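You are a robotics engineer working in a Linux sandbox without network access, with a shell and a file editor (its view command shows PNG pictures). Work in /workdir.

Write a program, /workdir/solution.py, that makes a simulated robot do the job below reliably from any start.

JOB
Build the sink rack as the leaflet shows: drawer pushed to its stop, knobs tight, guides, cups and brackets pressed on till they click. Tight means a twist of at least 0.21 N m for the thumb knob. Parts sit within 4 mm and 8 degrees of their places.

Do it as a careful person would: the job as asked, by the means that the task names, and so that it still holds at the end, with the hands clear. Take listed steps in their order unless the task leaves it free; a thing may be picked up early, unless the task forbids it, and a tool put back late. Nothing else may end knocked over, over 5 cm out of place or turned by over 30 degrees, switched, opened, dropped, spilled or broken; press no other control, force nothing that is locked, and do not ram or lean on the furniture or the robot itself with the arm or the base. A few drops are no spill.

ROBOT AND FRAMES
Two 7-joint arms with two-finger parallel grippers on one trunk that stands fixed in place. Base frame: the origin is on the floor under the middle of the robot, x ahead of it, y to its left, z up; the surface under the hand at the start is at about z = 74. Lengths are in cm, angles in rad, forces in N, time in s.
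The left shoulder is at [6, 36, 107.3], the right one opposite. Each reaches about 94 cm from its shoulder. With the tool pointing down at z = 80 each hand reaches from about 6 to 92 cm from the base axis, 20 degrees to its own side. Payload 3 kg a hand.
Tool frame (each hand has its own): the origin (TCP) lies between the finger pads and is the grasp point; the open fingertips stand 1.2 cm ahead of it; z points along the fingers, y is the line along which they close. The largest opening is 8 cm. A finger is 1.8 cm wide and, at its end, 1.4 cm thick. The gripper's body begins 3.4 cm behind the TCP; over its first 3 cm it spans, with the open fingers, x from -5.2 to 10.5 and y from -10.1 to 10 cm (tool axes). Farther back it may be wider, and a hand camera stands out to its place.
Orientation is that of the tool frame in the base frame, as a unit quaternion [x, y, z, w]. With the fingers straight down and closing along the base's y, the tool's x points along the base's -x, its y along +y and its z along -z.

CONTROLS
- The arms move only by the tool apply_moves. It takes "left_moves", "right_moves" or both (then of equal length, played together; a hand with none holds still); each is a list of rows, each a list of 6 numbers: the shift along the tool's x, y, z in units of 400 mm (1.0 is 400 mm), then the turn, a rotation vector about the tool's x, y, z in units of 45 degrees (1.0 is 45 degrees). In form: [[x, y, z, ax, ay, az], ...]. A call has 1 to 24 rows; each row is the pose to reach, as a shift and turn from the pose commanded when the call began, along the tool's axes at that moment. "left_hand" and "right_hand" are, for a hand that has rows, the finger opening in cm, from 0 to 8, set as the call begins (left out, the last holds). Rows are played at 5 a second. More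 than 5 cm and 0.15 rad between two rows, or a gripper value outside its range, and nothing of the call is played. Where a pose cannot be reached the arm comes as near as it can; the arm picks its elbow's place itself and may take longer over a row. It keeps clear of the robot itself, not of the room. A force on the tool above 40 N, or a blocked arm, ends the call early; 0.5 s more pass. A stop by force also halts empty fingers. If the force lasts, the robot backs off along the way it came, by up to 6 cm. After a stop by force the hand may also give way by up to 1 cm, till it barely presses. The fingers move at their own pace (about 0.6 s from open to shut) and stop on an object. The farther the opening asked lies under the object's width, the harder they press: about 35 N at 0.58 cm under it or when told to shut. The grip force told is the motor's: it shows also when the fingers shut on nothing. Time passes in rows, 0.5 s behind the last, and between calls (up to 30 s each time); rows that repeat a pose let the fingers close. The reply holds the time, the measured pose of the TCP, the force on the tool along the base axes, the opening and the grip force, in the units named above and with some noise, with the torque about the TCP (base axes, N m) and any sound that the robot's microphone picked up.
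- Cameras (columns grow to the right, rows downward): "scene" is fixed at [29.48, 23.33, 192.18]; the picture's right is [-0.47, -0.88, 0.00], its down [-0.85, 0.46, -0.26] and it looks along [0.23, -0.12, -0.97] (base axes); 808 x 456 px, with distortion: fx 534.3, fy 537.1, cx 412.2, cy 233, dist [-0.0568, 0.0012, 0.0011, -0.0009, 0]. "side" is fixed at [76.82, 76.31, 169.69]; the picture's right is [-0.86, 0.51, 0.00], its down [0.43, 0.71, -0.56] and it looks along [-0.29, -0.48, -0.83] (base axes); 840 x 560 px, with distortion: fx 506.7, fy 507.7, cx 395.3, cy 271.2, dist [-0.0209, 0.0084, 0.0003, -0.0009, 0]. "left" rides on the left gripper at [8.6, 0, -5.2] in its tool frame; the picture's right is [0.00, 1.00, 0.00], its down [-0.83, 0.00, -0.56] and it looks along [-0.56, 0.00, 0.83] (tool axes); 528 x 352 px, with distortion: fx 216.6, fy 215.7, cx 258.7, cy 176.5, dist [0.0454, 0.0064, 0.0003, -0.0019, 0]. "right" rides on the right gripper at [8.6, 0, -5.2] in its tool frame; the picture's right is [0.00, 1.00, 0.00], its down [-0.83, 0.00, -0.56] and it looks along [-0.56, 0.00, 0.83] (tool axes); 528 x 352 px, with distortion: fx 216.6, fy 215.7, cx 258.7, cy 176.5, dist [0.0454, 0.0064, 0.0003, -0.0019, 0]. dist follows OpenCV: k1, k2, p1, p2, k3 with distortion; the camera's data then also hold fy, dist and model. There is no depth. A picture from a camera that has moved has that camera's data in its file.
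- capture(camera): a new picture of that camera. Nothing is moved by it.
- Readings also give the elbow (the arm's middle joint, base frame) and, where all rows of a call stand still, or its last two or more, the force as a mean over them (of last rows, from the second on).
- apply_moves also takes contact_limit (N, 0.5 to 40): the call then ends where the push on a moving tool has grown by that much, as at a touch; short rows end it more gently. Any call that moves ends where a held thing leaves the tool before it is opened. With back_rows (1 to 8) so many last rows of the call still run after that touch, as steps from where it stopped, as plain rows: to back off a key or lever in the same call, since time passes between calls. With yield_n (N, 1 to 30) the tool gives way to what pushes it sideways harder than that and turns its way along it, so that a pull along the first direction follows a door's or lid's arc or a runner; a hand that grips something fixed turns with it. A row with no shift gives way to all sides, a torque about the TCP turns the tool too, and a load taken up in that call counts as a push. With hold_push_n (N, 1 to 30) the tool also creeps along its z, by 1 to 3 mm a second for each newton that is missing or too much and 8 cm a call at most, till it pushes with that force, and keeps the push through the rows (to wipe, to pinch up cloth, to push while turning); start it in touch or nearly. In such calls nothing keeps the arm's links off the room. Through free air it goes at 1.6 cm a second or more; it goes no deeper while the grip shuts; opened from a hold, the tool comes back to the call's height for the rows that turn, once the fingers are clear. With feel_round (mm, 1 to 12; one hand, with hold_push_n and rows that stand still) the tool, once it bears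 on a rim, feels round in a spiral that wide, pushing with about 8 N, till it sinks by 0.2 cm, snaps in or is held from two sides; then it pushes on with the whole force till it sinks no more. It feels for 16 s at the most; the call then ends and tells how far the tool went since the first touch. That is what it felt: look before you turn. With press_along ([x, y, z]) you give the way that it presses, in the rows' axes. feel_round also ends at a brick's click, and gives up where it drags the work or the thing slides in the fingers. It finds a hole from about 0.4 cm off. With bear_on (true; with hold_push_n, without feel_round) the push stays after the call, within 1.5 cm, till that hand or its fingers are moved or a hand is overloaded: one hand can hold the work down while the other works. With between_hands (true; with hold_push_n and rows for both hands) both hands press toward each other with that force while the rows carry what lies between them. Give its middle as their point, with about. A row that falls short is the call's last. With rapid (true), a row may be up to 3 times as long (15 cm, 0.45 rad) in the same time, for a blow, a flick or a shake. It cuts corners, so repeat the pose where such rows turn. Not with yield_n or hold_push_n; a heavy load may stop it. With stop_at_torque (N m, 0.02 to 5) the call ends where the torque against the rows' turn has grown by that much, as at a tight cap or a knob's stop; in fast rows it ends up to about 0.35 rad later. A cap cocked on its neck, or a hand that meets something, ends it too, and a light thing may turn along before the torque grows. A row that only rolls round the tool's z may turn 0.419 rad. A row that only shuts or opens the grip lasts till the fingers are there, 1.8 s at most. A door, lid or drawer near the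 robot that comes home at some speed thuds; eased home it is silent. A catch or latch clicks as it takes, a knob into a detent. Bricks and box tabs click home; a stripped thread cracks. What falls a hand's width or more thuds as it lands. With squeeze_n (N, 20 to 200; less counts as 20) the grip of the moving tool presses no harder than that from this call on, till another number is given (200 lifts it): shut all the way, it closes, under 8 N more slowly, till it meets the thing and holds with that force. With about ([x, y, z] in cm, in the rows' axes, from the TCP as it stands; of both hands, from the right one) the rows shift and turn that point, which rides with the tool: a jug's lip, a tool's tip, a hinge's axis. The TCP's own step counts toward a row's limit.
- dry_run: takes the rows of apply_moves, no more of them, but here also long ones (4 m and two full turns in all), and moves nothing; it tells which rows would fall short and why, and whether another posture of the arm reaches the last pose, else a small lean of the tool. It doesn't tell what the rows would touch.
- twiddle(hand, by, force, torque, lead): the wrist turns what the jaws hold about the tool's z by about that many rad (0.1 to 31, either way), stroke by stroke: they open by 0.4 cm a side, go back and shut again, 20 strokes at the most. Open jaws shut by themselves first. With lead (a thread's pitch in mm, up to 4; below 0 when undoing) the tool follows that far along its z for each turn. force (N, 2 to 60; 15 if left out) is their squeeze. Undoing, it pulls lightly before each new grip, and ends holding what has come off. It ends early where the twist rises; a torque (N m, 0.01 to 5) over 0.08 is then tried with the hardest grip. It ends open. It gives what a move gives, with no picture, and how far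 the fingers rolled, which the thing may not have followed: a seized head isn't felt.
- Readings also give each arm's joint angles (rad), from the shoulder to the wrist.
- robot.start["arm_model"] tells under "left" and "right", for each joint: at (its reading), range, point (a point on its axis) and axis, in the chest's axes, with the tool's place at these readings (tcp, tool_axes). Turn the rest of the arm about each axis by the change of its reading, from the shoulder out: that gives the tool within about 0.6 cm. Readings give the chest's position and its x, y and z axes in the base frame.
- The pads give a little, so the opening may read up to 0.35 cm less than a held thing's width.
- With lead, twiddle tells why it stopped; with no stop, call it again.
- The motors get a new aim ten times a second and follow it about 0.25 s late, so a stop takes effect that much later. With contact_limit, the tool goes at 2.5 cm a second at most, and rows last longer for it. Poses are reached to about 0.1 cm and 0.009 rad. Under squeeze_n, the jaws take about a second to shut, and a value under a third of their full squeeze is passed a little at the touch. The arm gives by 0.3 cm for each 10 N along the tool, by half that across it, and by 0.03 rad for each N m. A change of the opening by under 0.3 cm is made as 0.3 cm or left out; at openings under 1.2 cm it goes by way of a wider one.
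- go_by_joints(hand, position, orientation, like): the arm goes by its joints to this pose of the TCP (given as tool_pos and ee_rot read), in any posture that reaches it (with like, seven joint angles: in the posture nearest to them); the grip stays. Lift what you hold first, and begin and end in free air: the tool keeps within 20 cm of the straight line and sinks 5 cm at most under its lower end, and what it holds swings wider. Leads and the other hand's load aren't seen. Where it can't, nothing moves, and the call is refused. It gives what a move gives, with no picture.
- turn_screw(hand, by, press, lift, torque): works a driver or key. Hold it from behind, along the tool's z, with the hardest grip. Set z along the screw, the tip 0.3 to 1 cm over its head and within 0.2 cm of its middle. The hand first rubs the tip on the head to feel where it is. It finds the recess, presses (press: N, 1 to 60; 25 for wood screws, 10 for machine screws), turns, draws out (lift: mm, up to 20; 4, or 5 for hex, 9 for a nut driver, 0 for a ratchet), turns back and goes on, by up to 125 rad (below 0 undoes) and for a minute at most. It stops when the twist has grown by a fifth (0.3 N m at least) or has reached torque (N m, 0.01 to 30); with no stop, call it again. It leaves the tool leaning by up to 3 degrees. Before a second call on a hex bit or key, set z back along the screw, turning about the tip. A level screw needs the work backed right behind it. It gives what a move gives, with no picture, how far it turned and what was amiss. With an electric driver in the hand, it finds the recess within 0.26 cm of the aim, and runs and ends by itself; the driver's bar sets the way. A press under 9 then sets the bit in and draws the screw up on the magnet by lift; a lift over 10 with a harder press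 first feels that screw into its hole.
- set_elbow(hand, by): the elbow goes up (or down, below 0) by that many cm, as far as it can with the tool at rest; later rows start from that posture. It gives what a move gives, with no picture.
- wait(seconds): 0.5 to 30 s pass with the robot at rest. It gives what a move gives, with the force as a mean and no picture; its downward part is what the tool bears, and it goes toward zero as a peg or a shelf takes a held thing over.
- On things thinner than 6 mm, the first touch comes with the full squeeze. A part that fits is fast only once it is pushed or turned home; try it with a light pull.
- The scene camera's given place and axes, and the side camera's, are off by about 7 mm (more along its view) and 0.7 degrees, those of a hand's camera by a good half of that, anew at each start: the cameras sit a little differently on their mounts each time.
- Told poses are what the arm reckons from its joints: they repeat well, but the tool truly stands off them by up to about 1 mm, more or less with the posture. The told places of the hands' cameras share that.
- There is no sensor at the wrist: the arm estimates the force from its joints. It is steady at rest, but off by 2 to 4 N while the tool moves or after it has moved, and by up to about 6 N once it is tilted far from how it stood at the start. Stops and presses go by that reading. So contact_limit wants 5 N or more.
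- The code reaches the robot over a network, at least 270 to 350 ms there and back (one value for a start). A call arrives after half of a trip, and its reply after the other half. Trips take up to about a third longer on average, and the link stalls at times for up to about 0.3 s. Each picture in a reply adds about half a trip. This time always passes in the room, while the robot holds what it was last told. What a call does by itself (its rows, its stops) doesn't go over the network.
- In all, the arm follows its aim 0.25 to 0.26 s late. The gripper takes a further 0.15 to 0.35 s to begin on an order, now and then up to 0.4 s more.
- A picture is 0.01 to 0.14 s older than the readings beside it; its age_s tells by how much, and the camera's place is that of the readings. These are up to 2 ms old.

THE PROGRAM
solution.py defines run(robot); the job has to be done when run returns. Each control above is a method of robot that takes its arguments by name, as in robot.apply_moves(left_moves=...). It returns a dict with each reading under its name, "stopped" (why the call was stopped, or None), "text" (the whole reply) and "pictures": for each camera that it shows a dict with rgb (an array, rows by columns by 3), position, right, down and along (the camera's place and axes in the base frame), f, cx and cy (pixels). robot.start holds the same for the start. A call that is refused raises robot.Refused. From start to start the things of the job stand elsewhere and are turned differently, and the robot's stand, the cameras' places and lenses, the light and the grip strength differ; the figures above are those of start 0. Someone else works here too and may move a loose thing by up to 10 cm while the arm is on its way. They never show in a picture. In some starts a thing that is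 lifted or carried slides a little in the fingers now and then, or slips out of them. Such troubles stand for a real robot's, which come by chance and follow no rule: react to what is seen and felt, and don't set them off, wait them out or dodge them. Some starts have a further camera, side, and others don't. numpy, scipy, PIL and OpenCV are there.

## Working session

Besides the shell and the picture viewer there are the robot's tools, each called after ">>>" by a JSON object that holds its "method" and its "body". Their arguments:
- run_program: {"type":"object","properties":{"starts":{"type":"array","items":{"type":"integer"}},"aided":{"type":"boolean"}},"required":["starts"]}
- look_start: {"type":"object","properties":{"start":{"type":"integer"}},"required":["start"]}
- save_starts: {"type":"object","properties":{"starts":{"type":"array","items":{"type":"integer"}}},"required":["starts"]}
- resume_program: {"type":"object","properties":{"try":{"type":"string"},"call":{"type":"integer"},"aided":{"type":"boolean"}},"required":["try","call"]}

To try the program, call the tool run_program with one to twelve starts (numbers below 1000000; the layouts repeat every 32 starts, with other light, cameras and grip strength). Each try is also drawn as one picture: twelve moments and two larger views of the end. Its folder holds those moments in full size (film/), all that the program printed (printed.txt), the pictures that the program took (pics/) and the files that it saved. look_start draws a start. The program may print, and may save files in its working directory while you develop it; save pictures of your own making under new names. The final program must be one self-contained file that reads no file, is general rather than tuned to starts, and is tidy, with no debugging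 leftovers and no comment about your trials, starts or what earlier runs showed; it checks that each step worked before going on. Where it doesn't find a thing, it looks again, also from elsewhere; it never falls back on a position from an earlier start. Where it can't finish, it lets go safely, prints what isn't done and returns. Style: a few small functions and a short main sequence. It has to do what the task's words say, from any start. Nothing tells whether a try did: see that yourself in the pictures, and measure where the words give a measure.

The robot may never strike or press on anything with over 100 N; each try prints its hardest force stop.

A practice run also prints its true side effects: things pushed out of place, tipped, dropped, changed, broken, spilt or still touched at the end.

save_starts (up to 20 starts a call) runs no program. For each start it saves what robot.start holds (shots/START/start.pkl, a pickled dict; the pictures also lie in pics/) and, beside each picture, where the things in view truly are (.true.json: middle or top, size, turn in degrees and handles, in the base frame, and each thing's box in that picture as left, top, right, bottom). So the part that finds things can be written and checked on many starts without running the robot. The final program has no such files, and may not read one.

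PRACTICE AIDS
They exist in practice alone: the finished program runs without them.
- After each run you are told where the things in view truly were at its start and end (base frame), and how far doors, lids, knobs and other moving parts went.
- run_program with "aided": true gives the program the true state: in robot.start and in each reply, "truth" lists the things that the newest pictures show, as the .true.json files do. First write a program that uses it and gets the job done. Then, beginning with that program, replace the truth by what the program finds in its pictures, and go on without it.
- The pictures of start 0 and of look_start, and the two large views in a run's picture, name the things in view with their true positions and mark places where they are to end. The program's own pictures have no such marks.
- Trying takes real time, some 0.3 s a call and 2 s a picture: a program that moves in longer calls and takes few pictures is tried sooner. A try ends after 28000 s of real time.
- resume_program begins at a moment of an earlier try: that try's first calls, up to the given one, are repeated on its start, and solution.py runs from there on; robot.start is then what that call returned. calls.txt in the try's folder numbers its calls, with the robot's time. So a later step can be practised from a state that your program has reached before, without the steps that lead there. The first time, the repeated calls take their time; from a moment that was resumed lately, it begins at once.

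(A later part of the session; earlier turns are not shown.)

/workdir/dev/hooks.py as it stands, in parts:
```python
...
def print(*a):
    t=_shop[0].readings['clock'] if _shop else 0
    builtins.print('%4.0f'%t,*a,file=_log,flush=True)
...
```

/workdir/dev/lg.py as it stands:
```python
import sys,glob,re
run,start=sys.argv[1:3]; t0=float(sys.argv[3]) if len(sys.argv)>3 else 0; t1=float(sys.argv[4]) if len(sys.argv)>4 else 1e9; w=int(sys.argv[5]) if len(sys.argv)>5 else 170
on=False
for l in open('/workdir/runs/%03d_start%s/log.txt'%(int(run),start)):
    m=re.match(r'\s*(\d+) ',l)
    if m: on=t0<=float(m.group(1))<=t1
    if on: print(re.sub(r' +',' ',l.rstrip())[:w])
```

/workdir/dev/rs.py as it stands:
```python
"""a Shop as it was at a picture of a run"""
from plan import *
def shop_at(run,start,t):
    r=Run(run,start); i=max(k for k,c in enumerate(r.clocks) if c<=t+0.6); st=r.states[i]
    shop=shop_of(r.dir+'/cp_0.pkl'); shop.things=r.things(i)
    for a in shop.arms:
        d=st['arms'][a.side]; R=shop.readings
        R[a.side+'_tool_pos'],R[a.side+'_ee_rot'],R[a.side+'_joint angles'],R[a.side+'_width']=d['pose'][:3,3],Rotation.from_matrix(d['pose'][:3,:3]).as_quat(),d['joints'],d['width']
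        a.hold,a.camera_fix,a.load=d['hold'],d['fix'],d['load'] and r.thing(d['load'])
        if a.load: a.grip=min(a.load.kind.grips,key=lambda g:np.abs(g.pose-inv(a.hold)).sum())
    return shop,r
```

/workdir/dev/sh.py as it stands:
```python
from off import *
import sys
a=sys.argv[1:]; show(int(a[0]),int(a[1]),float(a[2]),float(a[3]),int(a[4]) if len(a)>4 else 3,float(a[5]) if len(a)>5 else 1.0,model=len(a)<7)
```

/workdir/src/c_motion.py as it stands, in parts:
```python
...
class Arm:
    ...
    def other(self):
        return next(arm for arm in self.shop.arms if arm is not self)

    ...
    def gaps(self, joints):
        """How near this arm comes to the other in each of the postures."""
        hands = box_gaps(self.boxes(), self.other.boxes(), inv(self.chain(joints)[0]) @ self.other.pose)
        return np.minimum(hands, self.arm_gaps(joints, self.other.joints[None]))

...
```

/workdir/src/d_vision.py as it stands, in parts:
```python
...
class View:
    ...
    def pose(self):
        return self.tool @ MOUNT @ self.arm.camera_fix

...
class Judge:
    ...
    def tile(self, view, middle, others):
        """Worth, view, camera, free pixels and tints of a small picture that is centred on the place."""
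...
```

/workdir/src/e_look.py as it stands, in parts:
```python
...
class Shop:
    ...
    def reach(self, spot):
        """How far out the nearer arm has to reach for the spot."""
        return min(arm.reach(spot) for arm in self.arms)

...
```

```bash
cd /workdir && python dev/lg.py 23 37 1085 1430 190; echo; python dev/lg.py 23 37 2060 2120 190
```

```text
1100 twiddle fingers rolled: 3.107 | strokes: 3 [-0.07 0. -0.08] [ 0.3 -0.4 0.6] 4.18 -1.803
1100 knob 0.85 [-0.02 -0.01 0.47] [-0.05 0.12 4.2 ]
1143 twiddle fingers rolled: 10.001 | strokes: 5 [ 0.11 0.13 -0.14] [ 1.5 -0.9 -0.8] 4.16 -2.416
1143 knob 1.0 [-0.13 0.01 0.38] [-0.08 0.09 3.85]
1199 STOP 527 the grip shut on nothing
1199 twiddle fingers rolled: 10.472 | strokes: 4 | stopped: the grip shut on nothing [-0.02 -0.08 -0.08] [ 0.5 0.2 -0.1] 0.0 -1.192
1199 knob 0.05 [-0.15 0.01 0.13] [ 0.08 -0.17 3.75]
1202 the knob does not sit right
1208 inspect knob [74.6 7.6 90.3] 2 0.35 [ 15.4 167.2]
1216 inspect knob [74.6 7.6 90.3] 2 0.33 [16.3 41.3]
1216 the knob is not where it was
1230 inspect knob [53.7 -2.8 75.4] 2 0.85 [0.1 1.6]
1230 pick knob [53.7 -2.7 75.3] right [ 1. -0.4 1. ] 1.6 0.4 10.0 4.7 0.04 [ 0.35 -0.16 -0.92]
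1235 front 0.84
1235 shift [0.02 0.38]
1244 clasp right 1.6 1.49 28.2 [-0.8 0.8 5.1] -0.05
1247 held right 1 1.49 [0.47 0.45] [-0.04 0.01 -0.04 -0.1 0.72 0.03]
1247 options right inf 4.4 15
1247 meeting 35 4.9 [69. 19. 94.] [[0.21, 0.23, -0.95], [0.12, -0.97, -0.21]]
1259 held right 2 1.49 [0.4 0.41] [-0.03 0.03 -0.06 -0.31 0.88 -0.31]
1266 clasp left 2.8 2.67 28.8 [3.5 2.4 2.1] -0.01
1270 held left 2 2.67 [0.56 0.58] [-0.08 -0.02 0.12 0.62 0.51 0. ]
1274 options left 0.0 6.2 240
1284 held left 1 2.65 [0.6 0.54] [-0.07 -0. 0.05 -0.12 -0. 0.01]
1284 rack 1 0.07 [ 0.41 -0.08 0.03 -0.01 0.02 0.53]
1298 find rack 3 0.37 1.16 [2.89 6.66]
1298 rack 3 0.47 [-0. -0.01 0.04 -0.07 -0.01 -0.02]
1310 touch [1.69 0.33] [ 1. 0. -1.] ose now lies on the row's line, as far along as the tool got
1310 rack 2 0.43 [-0.01 -0.09 -0.01 -0.14 -0.02 -0.18]
1312 touch [2.42 0.48] [ 0.9 -0.4 1.1] ose now lies on the row's line, as far along as the tool got
1314 touch [4.27 0.48] [-0.1 -1.7 -1.5] ose now lies on the row's line, as far along as the tool got
1314 height [ 0.13 -0.08 4.07]
1332 press 10 {'feel_round': 4} the left tool went since the first touch: [0.08, -0.01, 0.0]
1341 held left 2 2.65 [0.5 0.54] [-0.01 0.01 0.03 -0.1 0.04 0.02]
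1346 rack 2 0.47 [-0.07 0.17 0.01 -0.11 -0.01 -0.69]
1350 touch [1.72 0.41] [ 0.2 -0.4 1.5] ose now lies on the row's line, as far along as the tool got
1350 rack 3 0.44 [ 0.02 0. 0.01 -0.06 0. -0.03]
1352 touch [2.41 0.38] [ 1.2 -1.4 -0.2] ose now lies on the row's line, as far along as the tool got
1354 touch [4.26 0.21] [1.5 0.5 0.7] ose now lies on the row's line, as far along as the tool got
1354 height [0.06 0.05 4.06]
1371 press 10 {'feel_round': 4} the left tool went since the first touch: [0.06, -0.03, 0.0]
1381 held left 2 2.65 [0.52 0.57] [-0.1 0.02 0.02 -0.41 -0.24 -0.03]
1386 rack 2 0.48 [ 0.07 -0.08 -0.02 0.02 0.02 0.38]
1389 touch [1.69 0.36] [ 0.7 0.2 -0.5] ose now lies on the row's line, as far along as the tool got
1389 rack 3 0.49 [-0. -0.01 0.01 -0.02 0.01 0.03]
1392 touch [2.39 0.39] [ 0.8 -0.8 -0.3] ose now lies on the row's line, as far along as the tool got
1394 touch [4.25 0.22] [ 0.6 -0.3 -1.1] ose now lies on the row's line, as far along as the tool got
1394 height [ 0.04 -0.03 4.05]
1411 press 10 {'feel_round': 4} the left tool went since the first touch: [0.13, -0.07, 0.0]
1414 put down knob [76.1 23.5 74.4]
1423 touch [0.6 0.23] [ 0.6 -0.8 -1.4] ose now lies on the row's line, as far along as the tool got
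1428 the knob does not go into its place

2112 STOP 879 the grip shut on nothing
2112 twiddle fingers rolled: 9.599 | strokes: 6 | stopped: the grip shut on nothing [ 0.12 -0.1 -0.19] [-0.1 -0.1 1.7] 0.02 -1.201
2112 knob 0.04 [-0.02 -0.05 1.06] [-0.25 -0.47 3.88]
2115 the knob does not sit right
```

```bash
cd /workdir && python dev/sh.py 23 37 1130 1200 4 0.7
```

```text
(no output)
```

```bash
cd /workdir && python dev/lg.py 23 37 1060 1101 190;  python dev/sh.py 23 37 1080 1210 3 0.8
```

```text
1061 held left 2 2.71 [0.5 0.5] [ 0.03 -0.01 0.12 0.21 -0.34 0.01]
1065 options left 0.0 6.2 240
1074 held left 1 2.65 [0.61 0.62] [ 0.02 0.01 0.04 -0.55 0.29 0.01]
1074 rack 1 0.47 [ 0.1 -0.07 0.02 -0.17 0.05 0.1 ]
1077 rack 2 0.35 [-0. 0.01 -0.03 -0.11 -0.06 -0.08]
1083 touch [0.8 0.48] [-0.2 0.5 -0.1] ose now lies on the row's line, as far along as the tool got
1083 height [ 0.01 -0.04 0.6 ]
1100 twiddle fingers rolled: 3.107 | strokes: 3 [-0.07 0. -0.08] [ 0.3 -0.4 0.6] 4.18 -1.803
1100 knob 0.85 [-0.02 -0.01 0.47] [-0.05 0.12 4.2 ]
```

View /workdir/v/a.png

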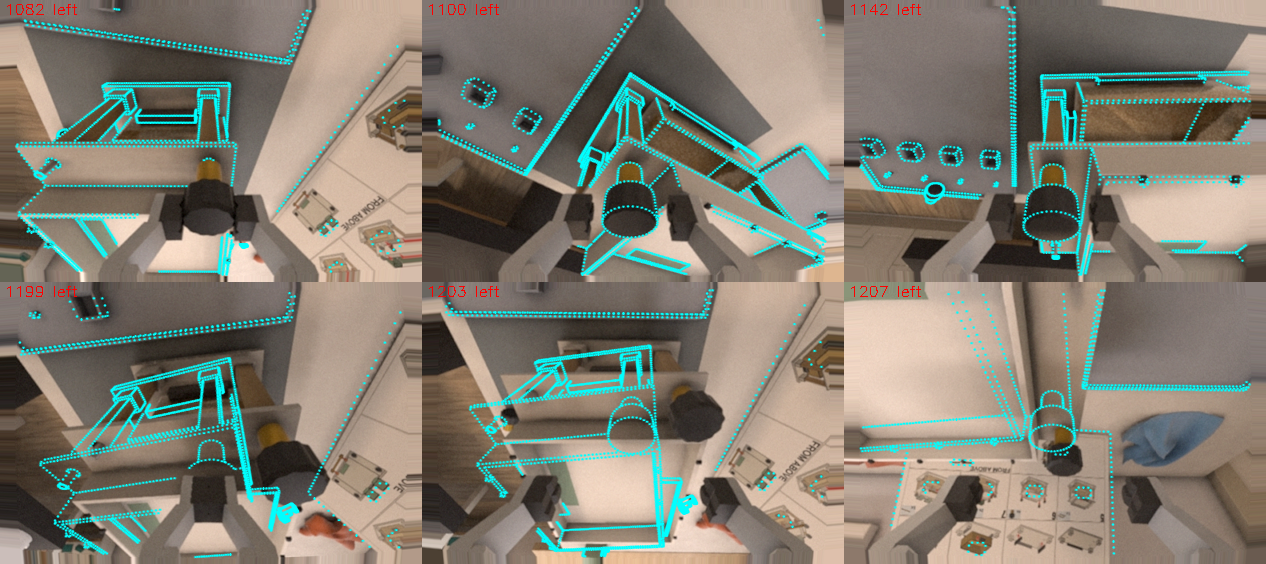

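```bash
cd /workdir && grep -c SLID runs/023_start*/log.txt; python dev/lg.py 23 37 1950 2116 170; python dev/lg.py 23 37 470 520 170; grep -h "twiddle" runs/023_start*/log.txt | awk '{print $5,$8}' | sort | uniq -c | sort -rn | head -30
```

```text
runs/023_start33/log.txt:1
runs/023_start35/log.txt:1
runs/023_start36/log.txt:0
runs/023_start37/log.txt:2
runs/023_start38/log.txt:6
runs/023_start39/log.txt:1
runs/023_start40/log.txt:1
runs/023_start41/log.txt:0
runs/023_start43/log.txt:1
runs/023_start44/log.txt:0
runs/023_start59/log.txt:1
runs/023_start61/log.txt:1
1950 the knob does not go into its place
1951 CHECKPOINT 9 835
1959 inspect knob [53. 28.5 75.8] 2 0.89 [0. 0.4]
1959 pick knob [53. 28.5 75.8] left [0.5 0. 1. ] 1.6 0.7 7.9 2.7 0.57 [ 0. 0. -1.]
1962 front 1.05
1962 shift [0.02 0.4 ]
1969 clasp left 1.6 1.51 28.8 [ 1.1 -0.7 -0.3] 0.05
1972 held left 1 1.51 [0.51 0.4 ] [-0.06 -0.01 -0.03 0.07 1.63 0.01]
1972 options left inf 5.0 1
1972 meeting 34 6.5 [69. 24. 97.] [[-0.26, -0.67, -0.7], [0.89, 0.12, -0.44]]
1995 held left 2 1.51 [0.28 0.29] [-0.02 0.04 -0.05 -0.14 2.11 -0.46]
2002 clasp right 2.8 2.69 29.4 [-1.5 1.9 -0.2] -0.06
2006 held right 2 2.69 [0.44 0.47] [-0.04 0.01 0.01 -0.12 -0.33 -0.01]
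2010 options right 0.0 6.4 244
2014 held right 1 2.69 [0.6 0.63] [-0.05 0.01 0.07 0.07 0.24 0.01]
2014 rack 1 0.43 [ 0.11 0.21 -0.04 0. -0.05 -0.4 ]
2018 rack 2 0.42 [-0.01 -0. -0.01 0.05 -0.01 0.03]
2023 touch [0.89 0.16] [-1.6 -0.4 1.4] ose now lies on the row's line, as far along as the tool got
2023 height [-0.06 0.01 0.68]
2032 twiddle fingers rolled: 3.107 | strokes: 2 [ 0.03 0.07 -0.06] [ 0.1 -1.1 0.8] 4.2 1.424
2032 knob 0.89 [ 0.01 -0.06 0.59] [-0.05 -0.04 4.12]
2112 STOP 879 the grip shut on nothing
2112 twiddle fingers rolled: 9.599 | strokes: 6 | stopped: the grip shut on nothing [ 0.12 -0.1 -0.19] [-0.1 -0.1 1.7] 0.02 -1.201
2112 knob 0.04 [-0.02 -0.05 1.06] [-0.25 -0.47 3.88]
2115 the knob does not sit right
 475 held right 1 0.97 [0.59 0.48] [-0.11 0.03 -0.01 0.11 1.38 -0.24]
 475 rack 1 0.47 [-0.03 -0.04 -0.03 0.03 0.07 -0.05]
 480 rack 2 0.43 [-0.01 -0.01 -0.02 0.02 0.03 0.03]
 485 height [0.04 0.02 0.06]
 488 press 14.0 {}
 491 SOUND heard: snap
 491 press 28 {} heard: snap
 491 height [ 0.04 0.01 -0.05]
 494 SOUND heard: pop
 497 press home guide right 0.0 [-0. 0. 3.2]
 507 SOUND heard: snap
 507 touch [0.77 0.43] [-0.8 -1.1 1.2] ose now lies on the row's line, as far along as the tool got
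 510 press 30 {}
 519 rack 2 0.43 [-0.03 0.02 -0.01 0.05 -0.08 -0.07]
 519 check guide 0.89 2 [-0.04 0.03 -0.19 -0.13 0.65 0.03] 0.19 0.7
     60 far: hardest
     32 12.008 5
     24 10.001 5
     23 3.107 3
     22 12.008 6
      8 3.107 2
      6 10.001 4
      5 0.82 2
      5 0.716 2
      3 1.03 3
      2 0.733 2
      1 9.599 6
      1 9.442 7
      1 3.229 4
      1 2.827 3
      1 2.81 4
      1 2.164 5
      1 2.164 4
      1 12.008 7
      1 11.292 6
      1 10.873 6
      1 10.472 4
      1 1.99 5
      1 1.99 4
      1 1.501 3
      1 1.309 2
      1 1.117 3
      1 0.803 2
      1 0.768 3
      1 0.471 2
```

```bash
cd /workdir && python dev/sh.py 23 37 1995 2122 3 0.8; cat runs/023_start37/printed.txt | head -30
```

```text
secure False 3 2
failed [8, 9] cpu 188 MB 274
```

View /workdir/v/a.png

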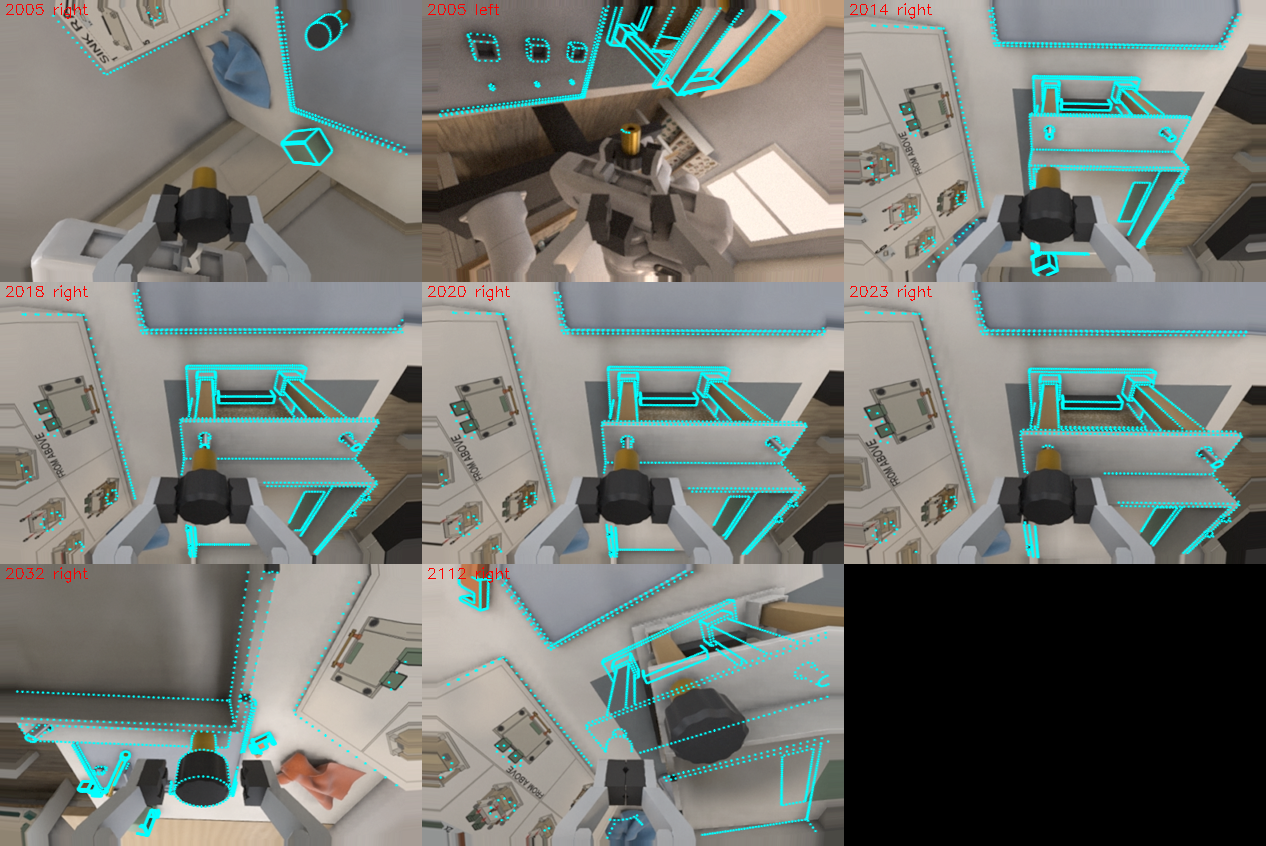

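```bash
cd /workdir && cat > /tmp/a.py <<'E'
import sys,re; sys.path.insert(0,'/workdir/dev')
from rs import *
np.set_printoptions(suppress=True,precision=1,linewidth=170)
for s in (33,35,36,37,38,39,40,41,43,44,59,61):
    L=[l for l in open('/workdir/runs/023_start%d/log.txt'%s) if 'twiddle' in l and '3.107' in l]
    for l in L:
        t=float(l.split()[0]); shop,r=shop_at(23,s,t+0.3)
        i=max(k for k,c in enumerate(r.clocks) if c<=t+0.9); arm=next(a for a in shop.arms if a.side==r.states[i]['side'])
        J=np.tile(arm.joints,(24,1)); J[:,6]=np.linspace(*arm.limits[6],24)
        print(s,t,arm.side,arm.pose[:3,3],'reach %.0f'%arm.reach(arm.pose[:3,3]),'other',arm.other.pose[:3,3],'gap %.1f'%arm.gaps(J).min(),arm.joints)
print(arm.limits)
E
python /tmp/a.py; grep -h "far: hardest" runs/023_start33/log.txt | head -3
```

```text
33 1266.0 right [61.5 13.3 92.4] reach 74 other [ 40.   52.2 112.2] gap 17.4 [ 0.3  0.9  0.6  1.3 -0.5  1.2  0.5]
33 1587.0 right [59.7 -8.9 92.3] reach 60 other [ 40.2  52.2 111.8] gap 39.7 [ 0.3  0.3  0.1  2.  -0.   0.8  0. ]
33 1861.0 left [50.5 13.9 92.3] reach 50 other [ 40.  -52.2 112. ] gap 44.8 [-1.   0.8  1.5  2.3 -1.   1.  -1.5]
33 2117.0 right [48.6 -7.9 92.4] reach 51 other [43.2 40.8 93.9] gap 36.5 [ 0.6  0.1  0.   2.4 -0.   0.7  0.1]
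35 1207.0 left [63.3 20.  92.2] reach 60 other [ 70.2 -29.2  95.9] gap 33.9 [ 0.6  0.3 -0.3  2.   0.1  0.8 -2.3]
35 1480.0 left [64.7 -1.7 92.2] reach 70 other [ 62.5 -28.6  94.4] gap 11.3 [ 0.2  0.6  0.4  1.6 -0.3  0.9 -1.8]
35 1784.0 left [52.3 19.1 92.4] reach 49 other [ 66.6 -36.6 109.5] gap 41.2 [-0.9  0.2  1.2  2.4 -0.3  0.7 -3.6]
35 2063.0 right [53.8 -2.9 92.4] reach 58 other [ 40.   52.2 112. ] gap 33.3 [ 0.   0.3  0.6  2.1 -0.3  0.8  0.2]
36 1071.0 left [67.4 21.8 92.5] reach 63 other [ 62.9 -35.5  98.8] gap 44.1 [ 0.7  0.5 -0.5  1.9  0.3  0.9 -2.7]
36 1378.0 left [64.3  0.1 92.4] reach 68 other [ 61.  -29.  104.6] gap 16.2 [ 0.2  0.6  0.4  1.6 -0.3  1.  -2. ]
37 1100.0 left [74.7  7.5 92.5] reach 74 other [ 40.1 -52.2 111.9] gap 37.9 [-0.1  0.9  0.7  1.3 -0.6  1.1 -1.8]
37 2032.0 right [ 78.5 -13.5  92.3] reach 76 other [ 72.9  34.3 108.3] gap 30.2 [-2.2 -1.2  1.9  1.1  1.1  1.4  1.4]
38 1242.0 left [67.8 18.9 92.7] reach 64 other [ 73.9 -26.7 108.6] gap 31.9 [-0.3  0.5  0.6  1.8 -0.4  0.9 -2. ]
38 1500.0 right [69.9 -3.  92.3] reach 72 other [49.5 40.3 94.9] gap 23.6 [ 0.7  0.7 -0.3  1.4  0.2  1.   1.8]
38 1782.0 right [57.  18.1 92.3] reach 74 other [ 40.1  52.2 111.8] gap 14.7 [ 0.7  0.8  0.2  1.3 -0.1  1.1  0.2]
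39 1228.0 left [68.8 19.8 92.4] reach 65 other [ 56.  -34.7 100.4] gap 43.4 [ 0.   0.5  0.3  1.8 -0.2  0.9 -2.2]
39 1513.0 right [69.8 -2.1 92.3] reach 72 other [ 40.1  52.2 112. ] gap 33.4 [ 1.1  0.9 -0.8  1.4  0.7  1.2  1.6]
39 1795.0 right [57.8 19.1 92.4] reach 76 other [ 40.   52.2 112. ] gap 12.9 [ 0.7  0.8  0.2  1.2 -0.1  1.1  0.3]
39 2084.0 right [58.8 -2.8 92.2] reach 62 other [ 39.6  52.1 111.9] gap 33.7 [ 1.2  0.5 -0.7  1.9  0.4  0.9  1.7]
40 1008.0 left [75.4 23.4 92.3] reach 71 other [ 63.8 -28.6 104.6] gap 40.5 [-0.2  0.7  0.5  1.5 -0.3  1.  -2.2]
40 1293.0 right [75.1  1.2 92.3] reach 78 other [ 39.9  52.2 112.1] gap 30.5 [ 0.3  1.   0.3  0.9 -0.3  1.2  0. ]
40 1603.0 left [64.6 23.6 92.5] reach 60 other [ 67.7 -34.6  93.4] gap 44.3 [-0.4  0.4  0.7  2.  -0.4  0.8 -2.2]
40 1858.0 right [64.   1.6 92.5] reach 69 other [ 39.7  52.1 111.9] gap 29.0 [ 1.1  0.7 -0.7  1.6  0.5  1.   1.8]
41 1102.0 left [74.2 18.4 92.3] reach 70 other [ 68.  -29.9 105.5] gap 31.7 [-0.4  0.9  0.9  1.5 -0.7  1.1 -2. ]
41 1366.0 right [74.4 -3.4 92.3] reach 76 other [ 68.5  42.1 100.6] gap 30.3 [ 0.4  0.8  0.1  1.2 -0.1  1.1 -0.1]
41 1727.0 right [63.2 18.5 92.3] reach 79 other [ 40.1  52.4 112. ] gap 15.2 [ 1.   1.1 -0.4  0.9  0.4  1.3  1.8]
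41 2055.0 right [63.4 -3.4 92.5] reach 66 other [ 40.1  52.2 112.2] gap 36.5 [ 1.   0.6 -0.5  1.7  0.3  1.   1.8]
43 1604.0 left [70.7 16.4 92.5] reach 68 other [ 57.8 -33.3 100.2] gap 38.6 [-0.2  0.6  0.6  1.7 -0.4  0.9 -2. ]
43 1886.0 right [71.6 -5.4 92.2] reach 72 other [ 40.   52.2 112. ] gap 35.6 [ 0.7  0.7 -0.3  1.4  0.2  1.   1.8]
43 2152.0 right [59.5 15.8 92.4] reach 74 other [ 58.6  37.6 106. ] gap 9.3 [ 0.7  0.8  0.1  1.3 -0.1  1.   0.2]
43 2414.0 right [60.8 -6.1 92.3] reach 62 other [ 67.   37.4 110.1] gap 31.4 [ 0.3  0.4  0.2  1.9 -0.1  0.8 -0. ]
44 1949.0 left [64.2  6.  92.3] reach 65 other [ 40.  -52.2 111.9] gap 37.1 [ 0.4  0.5  0.1  1.8 -0.1  0.8 -2.1]
44 2229.0 left [ 62.9 -16.1  92.4] reach 77 other [ 40.1 -52.2 112. ] gap 20.6 [ 0.5  0.9  0.4  1.1 -0.4  1.2 -1.8]
44 2536.0 left [53.2  6.6 92.3] reach 56 other [ 40.4 -52.2 112.4] gap 37.0 [-0.4  0.4  0.9  2.2 -0.5  0.8 -0.7]
44 2830.0 left [ 51.8 -15.4  92.5] reach 69 other [ 40.  -52.2 112. ] gap 15.8 [ 0.6  0.6  0.3  1.6 -0.2  0.9 -1.7]
59 1030.0 left [66.8 26.9 92.3] reach 62 other [ 40.  -52.2 112. ] gap 56.3 [-0.2  0.4  0.4  2.  -0.2  0.8 -2.3]
59 1337.0 left [66.1  5.  92.5] reach 68 other [ 39.9 -52.1 112. ] gap 35.3 [-0.   0.6  0.6  1.7 -0.4  0.9 -1.9]
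59 1662.0 left [55.9 27.  92.4] reach 51 other [ 56.  -25.8 106. ] gap 39.9 [-0.1  0.1  0.2  2.4 -0.1  0.7 -2.4]
59 1927.0 right [55.6  5.  92.3] reach 64 other [ 40.   52.2 112. ] gap 25.9 [ 1.1  0.5 -0.5  1.8  0.3  0.9  2. ]
61 1014.0 left [65.9 25.1 92.4] reach 61 other [ 66.6 -27.9  92.9] gap 39.4 [ 0.1  0.4  0.1  2.  -0.   0.8 -2.1]
61 1319.0 left [72.5  3.8 92.4] reach 74 other [ 62.3 -31.4 103.5] gap 23.2 [ 0.2  0.8  0.3  1.3 -0.2  1.1 -1.7]
61 1599.0 right [55.5 21.7 92.3] reach 76 other [ 40.1  52.2 111.8] gap 12.2 [ 0.9  0.8 -0.1  1.2  0.1  1.1 -0. ]
61 1891.0 left [62.1  0.7 92.5] reach 66 other [ 66.  -30.9 100.5] gap 19.4 [-0.2  0.7  0.9  1.7 -0.6  1.  -3.4]
[[-2.9  2.9]
 [-1.7  1.7]
 [-2.9  2.9]
 [ 0.5  3. ]
 [-2.9  2.9]
 [-0.1  3. ]
 [-3.6  2.1]]
```

```bash
cd /workdir && cat > /tmp/a.py <<'E'
import sys,re; sys.path.insert(0,'/workdir/dev')
from rs import *
np.set_printoptions(suppress=True,precision=2,linewidth=170)
for s,t0,t1 in ((37,1080,1200),(37,2020,2113),(41,1720,1900),(40,1280,1460),(44,2220,2400),(33,1255,1430)):
    r=Run(23,s)
    for st in r.states:
        if t0<=st['clock']<=t1:
            d=st['arms'][st['side']]; print(s,round(st['clock']),st['side'],d['pose'][:3,3],d['pose'][:3,2],d['joints'],round(d['width'],2))
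E
python /tmp/a.py; grep -h "far" runs/023_start33/log.txt | head -3; grep -h "strokes" runs/02[0-2]*/log.txt | grep -v "torque asked" | grep stopped | cut -c1-200
```

```text
37 1083 left [74.62  7.34 92.56] [ 0.    0.01 -1.  ] [-0.01  0.87  0.61  1.28 -0.51  1.15 -0.81] 2.65
37 1100 left [74.71  7.47 92.47] [ 0.01  0.   -1.  ] [-0.05  0.88  0.66  1.29 -0.56  1.15 -1.8 ] 4.18
37 1143 left [74.68  7.5  92.12] [-0.    0.02 -1.  ] [ 0.01  0.87  0.57  1.27 -0.48  1.15 -2.42] 4.16
37 1199 left [74.44  7.31 92.02] [-0.01 -0.01 -1.  ] [ 0.18  0.8   0.3   1.3  -0.22  1.09 -1.19] 0.0
37 2020 right [ 78.57 -13.5   93.39] [-0.01 -0.01 -1.  ] [-2.4  -0.98  2.4   1.13  0.62  1.26 -1.52] 2.69
37 2023 right [ 78.45 -13.55  92.33] [-0. -0. -1.] [-2.39 -0.98  2.4   1.16  0.63  1.23 -1.54] 2.69
37 2032 right [ 78.46 -13.47  92.31] [-0. -0. -1.] [-2.21 -1.25  1.9   1.12  1.13  1.44  1.42] 4.2
37 2112 right [ 78.03 -13.27  92.07] [ 0.01 -0.   -1.  ] [-2.21 -1.15  2.04  1.18  0.99  1.33 -1.2 ] 0.02
41 1727 right [63.24 18.5  92.35] [ 0.01 -0.   -1.  ] [ 0.96  1.05 -0.42  0.86  0.37  1.29  1.77] 4.17
41 1781 right [63.26 18.44 92.1 ] [ 0.01 -0.   -1.  ] [ 0.68  1.01  0.15  0.89 -0.14  1.24 -0.62] 4.2
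41 1836 right [63.25 18.51 92.11] [-0.01  0.01 -1.  ] [ 0.61  1.03  0.3   0.87 -0.26  1.27 -1.15] 4.17
41 1881 right [63.24 18.49 92.08] [ 0.01 -0.   -1.  ] [ 0.79  1.01 -0.06  0.89  0.04  1.24  1.33] 4.17
40 1293 right [75.06  1.18 92.31] [-0.01  0.01 -1.  ] [ 0.33  1.    0.3   0.93 -0.26  1.25  0.05] 4.16
40 1337 right [75.03  1.35 92.17] [ 0.01 -0.01 -1.  ] [ 0.46  0.98  0.07  0.94 -0.08  1.22  0.57] 4.16
40 1391 right [75.01  1.31 92.1 ] [ 0.02  0.   -1.  ] [ 0.43  0.96  0.12  0.99 -0.11  1.19  0.02] 4.16
40 1447 right [75.01  1.33 92.04] [-0.  0. -1.] [ 0.39  0.98  0.2   0.94 -0.17  1.23 -0.53] 4.16
44 2229 left [ 62.88 -16.12  92.38] [ 0.01 -0.02 -1.  ] [ 0.48  0.92  0.43  1.11 -0.36  1.16 -1.76] 4.21
44 2272 left [ 62.86 -16.11  92.1 ] [ 0.01 -0.01 -1.  ] [ 0.45  0.95  0.5   1.09 -0.43  1.19 -2.32] 4.21
44 2325 left [ 62.85 -16.09  92.15] [ 0.02 -0.01 -1.  ] [ 0.5   0.92  0.4   1.11 -0.35  1.16 -1.77] 4.21
44 2379 left [ 62.84 -16.05  92.11] [-0.    0.01 -1.  ] [ 0.56  0.93  0.31  1.07 -0.27  1.19 -1.25] 4.21
33 1266 right [61.55 13.27 92.38] [-0.   -0.02 -1.  ] [ 0.3   0.88  0.64  1.27 -0.54  1.17  0.5 ] 4.18
33 1310 right [61.42 13.12 92.21] [-0.01  0.   -1.  ] [ 0.6   0.77  0.18  1.32 -0.13  1.07  0.9 ] 4.15
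33 1363 right [61.5  13.07 92.22] [-0.01 -0.   -1.  ] [ 0.59  0.77  0.19  1.31 -0.15  1.08  0.34] 4.18
33 1418 right [61.48 13.07 92.22] [ 0.02 -0.01 -1.  ] [ 0.55  0.77  0.25  1.33 -0.22  1.06 -0.19] 4.18
 368   touch [0.44 0.04] [0.  0.1 1. ] ose now lies on the row's line, as far along as the tool got
 475   touch [0.38 0.26] [-0.1  0.4  0.3] ose now lies on the row's line, as far along as the tool got
 521   touch [0.47 0.34] [-0.3  0.5  1. ] ose now lies on the row's line, as far along as the tool got
```

```bash
cd /workdir && python dev/lg.py 23 38 1960 2230 150; echo; python dev/lg.py 23 38 3150 3460 150; echo; python dev/lg.py 23 39 400 450 170; echo; python dev/lg.py 23 40 345 395 170
```

```text
1962 rack 2 0.46 [-0.06 0.03 -0.05 0.11 -0.12 0.04]
1962 check knob 0.72 2 [-0.04 0.06 -0.05 -0.72 1.52 0.45] 0.1 1.7
1964 CHECKPOINT 11 697
1973 inspect knob [32.1 39.1 75.3] 2 1.11 [0.1 0.6]
1973 pick knob [32.1 39.1 75.4] right [ 1.1 -0.5 0.8] 1.6 0.7 8.2 3.9 0.03 [ 0.33 0.31 -0.89]
1983 front 1.1
1983 shift [0.01 0.52]
1991 touch [0.19 0.2 ] [-1.2 -0.8 2.7] ose now lies on the row's line, as far along as the tool got
1994 clasp right 1.6 1.39 38.8 [-1. -1.5 1.2] 0.03
1997 held right 1 1.51 [0.11 0.12] [-0.02 -0.01 -0.05 0.07 -1.42 -0.04]
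1997 options right inf 3.6 11
1997 meeting 52 4.8 [ 68. -19. 94.] [[-0.27, 0.95, -0.13], [0.13, -0.36, -0.92]]
1998 the knob has left the right hand
2022 gather knob 0.68 [81.6 27.6 75.2]
2035 inspect knob [81.6 27.6 75.2] 2 0.29 [ 4.6 102.6]
2044 inspect knob [81.6 27.6 75.2] 2 0.25 [ 3. 68.8]
2044 gather knob 0.69 [ 60.6 -32.2 75.6]
2057 inspect knob [ 60.6 -32.2 75.6] 2 0.29 [ 10.4 124.8]
2065 inspect knob [ 60.6 -32.2 75.6] 2 0.08 [ 3.8 97.4]
2065 gather knob 0.54 [ 50.2 -31.3 75.8]
2075 inspect knob [ 50.2 -31.3 75.8] 2 0.44 [ 14.3 140.8]
2084 inspect knob [ 38.5 -29.7 75.8] 2 0.3 [ 0.5 10. ]
2208 STOP 809 stopped in row 11 (right hand): the force on the tool passed its limit at 40 N (the readings are from after the stop); the commanded pos
2208 the right arm was stopped: stopped in row 11 (right hand): the force on the tool passed its limit at 40 N (the readings are from after the stop);
2212 STOP 812 stopped in row 2 (right hand): the force on the tool passed its limit at 40 N (the readings are from after the stop); the commanded pose
2212 the right arm was stopped: stopped in row 2 (right hand): the force on the tool passed its limit at 40 N (the readings are from after the stop); 
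2213 STOP 813 stopped in row 2 (right hand): the force on the tool passed its limit at 40 N (the readings are from after the stop); the commanded pose
2213 the right arm was stopped: stopped in row 2 (right hand): the force on the tool passed its limit at 40 N (the readings are from after the stop); 
2227 gather knob 0.38 [ 29.2 -10.7 75.7]
2227 a knob is nowhere to be seen

3151 height [-0.03 0.05 0.1 ]
3155 press 15.0 {} stops so far: 3, the hardest at 40 N
3158 SOUND heard: snap
3158 press 30 {} heard: snap | stops so far: 3, the hardest at 40 N
3158 height [-0.02 0.09 -0.02]
3168 rack 2 0.49 [ 0.01 0.01 -0.02 0.06 0.02 0.12]
3168 check bracket 1.15 4 [ 0.06 0.01 -0.03 0.3 -0.65 -0.48] 0.08 0.9
3170 CHECKPOINT 14 1293
3178 inspect cup [ 43.9 -13.7 76.8] 2 0.86 [0.1 0.8]
3178 pick cup [ 43.9 -13.7 76.9] left [ 0. 3.6 -4.3] 5.6 0.7 5.2 0.0 1.2 [-0.01 -0.16 -0.99]
3196 front 0.9
3196 shift [0.04 0.23]
3202 clasp left 5.6 5.54 38.8 [-0.3 2.2 3.2] 0.0
3206 held left 1 5.54 [0.65 0.63] [-0.09 -0.03 0.05 0.17 -1.79 0.13]
3206 options left inf 5.2 3
3206 meeting 48 5.6 [44. 27. 94.] [[-0.47, -0.78, -0.41], [-0.24, 0.56, -0.79]]
3212 SOUND heard: thud
3212 STOP 1310 stopped in row 21 (left hand): the held thing left the tool; the commanded pose is now the measured one
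3212 the left arm was stopped: stopped in row 21 (left hand): the held thing left the tool; the commanded pose is now the measured one
3212 options left inf 5.2 3
3212 meeting 51 4.9 [ 59. -21. 97.] [[-0.48, -0.74, -0.47], [-0.47, 0.67, -0.58]]
3217 the cup has left the left hand
3225 inspect cup [40.4 -0.8 76.5] 2 0.96 [0. 0.2]
3225 pick cup [40.4 -0.8 76.5] right [ 0. 3.8 -4.3] 5.6 0.7 6.6 0.5 1.2 [ 0.1 0.03 -0.99]
3235 front 0.77
3235 shift [0.01 0.42]
3242 clasp right 5.6 5.54 38.9 [-2. 0.4 1.8] 0.03
3246 held right 1 5.52 [0.06 0.4 ] [ 0.11 0.02 0.03 -0.23 0.58 -0.09] [ 0.06 -0.03 0.61 0.56 20.76 0.59] SLID
3246 options right inf 5.7 0
3246 meeting 50 3.3 [ 50. -16. 86.] [[-0.27, 0.83, -0.48], [0.2, -0.18, -0.96]]
3268 held right 2 5.52 [0.13 0.33] [ 0.15 -0.05 0.11 1.29 1.7 0.83] [-0.03 -0. 0.94 0.34 16.1 0.45] SLID
3273 touch [1.56 0.34] [0.2 0.8 2. ] ose now lies on the row's line, as far along as the tool got
3274 clasp left 1.1 2.46 0.1 [-0.2 0.9 2.4] 1.63
3280 the left hand did not get hold of the cup
3280 options right inf 4.4 0
3280 meeting 51 5.3 [ 56. -21. 105.] [[0.07, 0.89, -0.45], [0.0, -0.47, -0.88]]
3287 SOUND heard: thud
3287 STOP 1341 stopped in row 15 (right hand): the held thing left the tool; the commanded pose is now the measured one
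3287 the right arm was stopped: stopped in row 15 (right hand): the held thing left the tool; the commanded pose is now the measured one
3287 options right inf 4.4 0
3287 meeting 50 3.8 [ 61. -22. 90.] [[-0.08, 0.94, -0.34], [0.19, -0.33, -0.92]]
3292 the cup has left the right hand
3316 gather cup 1.02 [ 57.1 -40.6 76.6]
3325 inspect cup [ 57.1 -40.6 76.6] 2 0.77 [0. 0.6]
3325 gather cup 0 True
3439 STOP 1414 stopped in row 11 (right hand): the force on the tool passed its limit at 40 N (the readings are from after the stop); the commanded po
3439 the right arm was stopped: stopped in row 11 (right hand): the force on the tool passed its limit at 40 N (the readings are from after the stop);
3450 STOP 1418 stopped in row 16 (right hand): the force on the tool passed its limit at 42 N (the readings are from after the stop); the commanded po
3450 the right arm was stopped: stopped in row 16 (right hand): the force on the tool passed its limit at 42 N (the readings are from after the stop);
3451 STOP 1419 stopped in row 3 (right hand): the force on the tool passed its limit at 40 N (the readings are from after the stop); the commanded pos
3451 the right arm was stopped: stopped in row 3 (right hand): the force on the tool passed its limit at 40 N (the readings are from after the stop); 

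 402 rack 2 0.44 [-0.05 0. -0.01 0.05 -0.05 -0.14]
 402 check guide 0.98 1 [-0.04 0.02 -0.13 -0.17 1.14 0.18] 0.14 1.2
 404 CHECKPOINT 1 168
 413 inspect guide [ 48.5 -44.4 74.5] 2 0.9 [0. 5.1]
 413 pick guide [ 48.5 -44.5 74.4] right [-1.2 0. 1. ] 2 0.7 9.5 1.3 0.18 [-0.04 0.08 -1. ]
 418 front 1.19
 418 shift [0.01 0.16]
 427 STOP 178 stopped in row 1 (right hand): the force on the tool passed its limit at 40 N (the readings are from after the stop); the commanded pose is now the me
 429 clasp right 2 1.95 29.8 [-0.9 -1. 0.7] -0.13
 432 held right 1 1.95 [0.55 0.51] [ 0.03 -0. 0.03 0.7 -0.64 -0.12]
 432 options right inf 8.0 90
 432 meeting 54 4.6 [65. -9. 89.] [[-0.36, 0.77, -0.52], [0.04, -0.54, -0.84]]
 447 held right 2 1.9 [0.54 0.53] [ 0.1 -0.01 -0.04 1.04 -0.19 -0.14]

 346 clasp right 1 0.92 43.5 [ 2.8 -1.7 -0.8] -0.23
 350 held right 1 0.92 [0.76 0.61] [-0.1 0. -0.04 0.24 0.61 -0.12]
 350 options right 1.5 8.8 91
 357 held right 1 0.92 [0.75 0.4 ] [-0.1 0.01 -0.03 0.26 0.7 -0.16]
 357 rack 1 0.52 [-0. 0.1 0.03 -0.02 -0.03 0.05]
 361 rack 2 0.49 [ 0.02 -0.02 -0.02 0.01 -0. 0.07]
 366 height [0.05 0.03 0.04]
 370 press 14.0 {}
 371 SOUND heard: snap
 371 STOP 149 stopped in row 4 (right hand): the force on the tool passed its limit at 40 N (the readings are from after the stop); the commanded pose is now the me
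 371 press 28 {} heard: snap | stops so far: 1, the hardest at 40 N | stopped in row 4 (right hand): the force on the tool passed its limit at 40 N (the readings are from
 371 height [ 0.18 0.16 -0.1 ]
 381 rack 2 0.46 [-0.14 0.05 0.06 0. -0.01 -0.02]
 381 check guide 1.13 1 [ 0.04 0. -0.17 0.16 -0.97 0.33] 0.17 1.0
 383 CHECKPOINT 1 157
 393 inspect guide [ 86.6 -37.8 74.5] 2 0.93 [0.1 0.2]
 393 pick guide [ 86.6 -37.9 74.5] right [-1.1 0. 1. ] 7.6 0.7 20.5 8.8 0.45 [ 0.25 0.05 -0.97]
```

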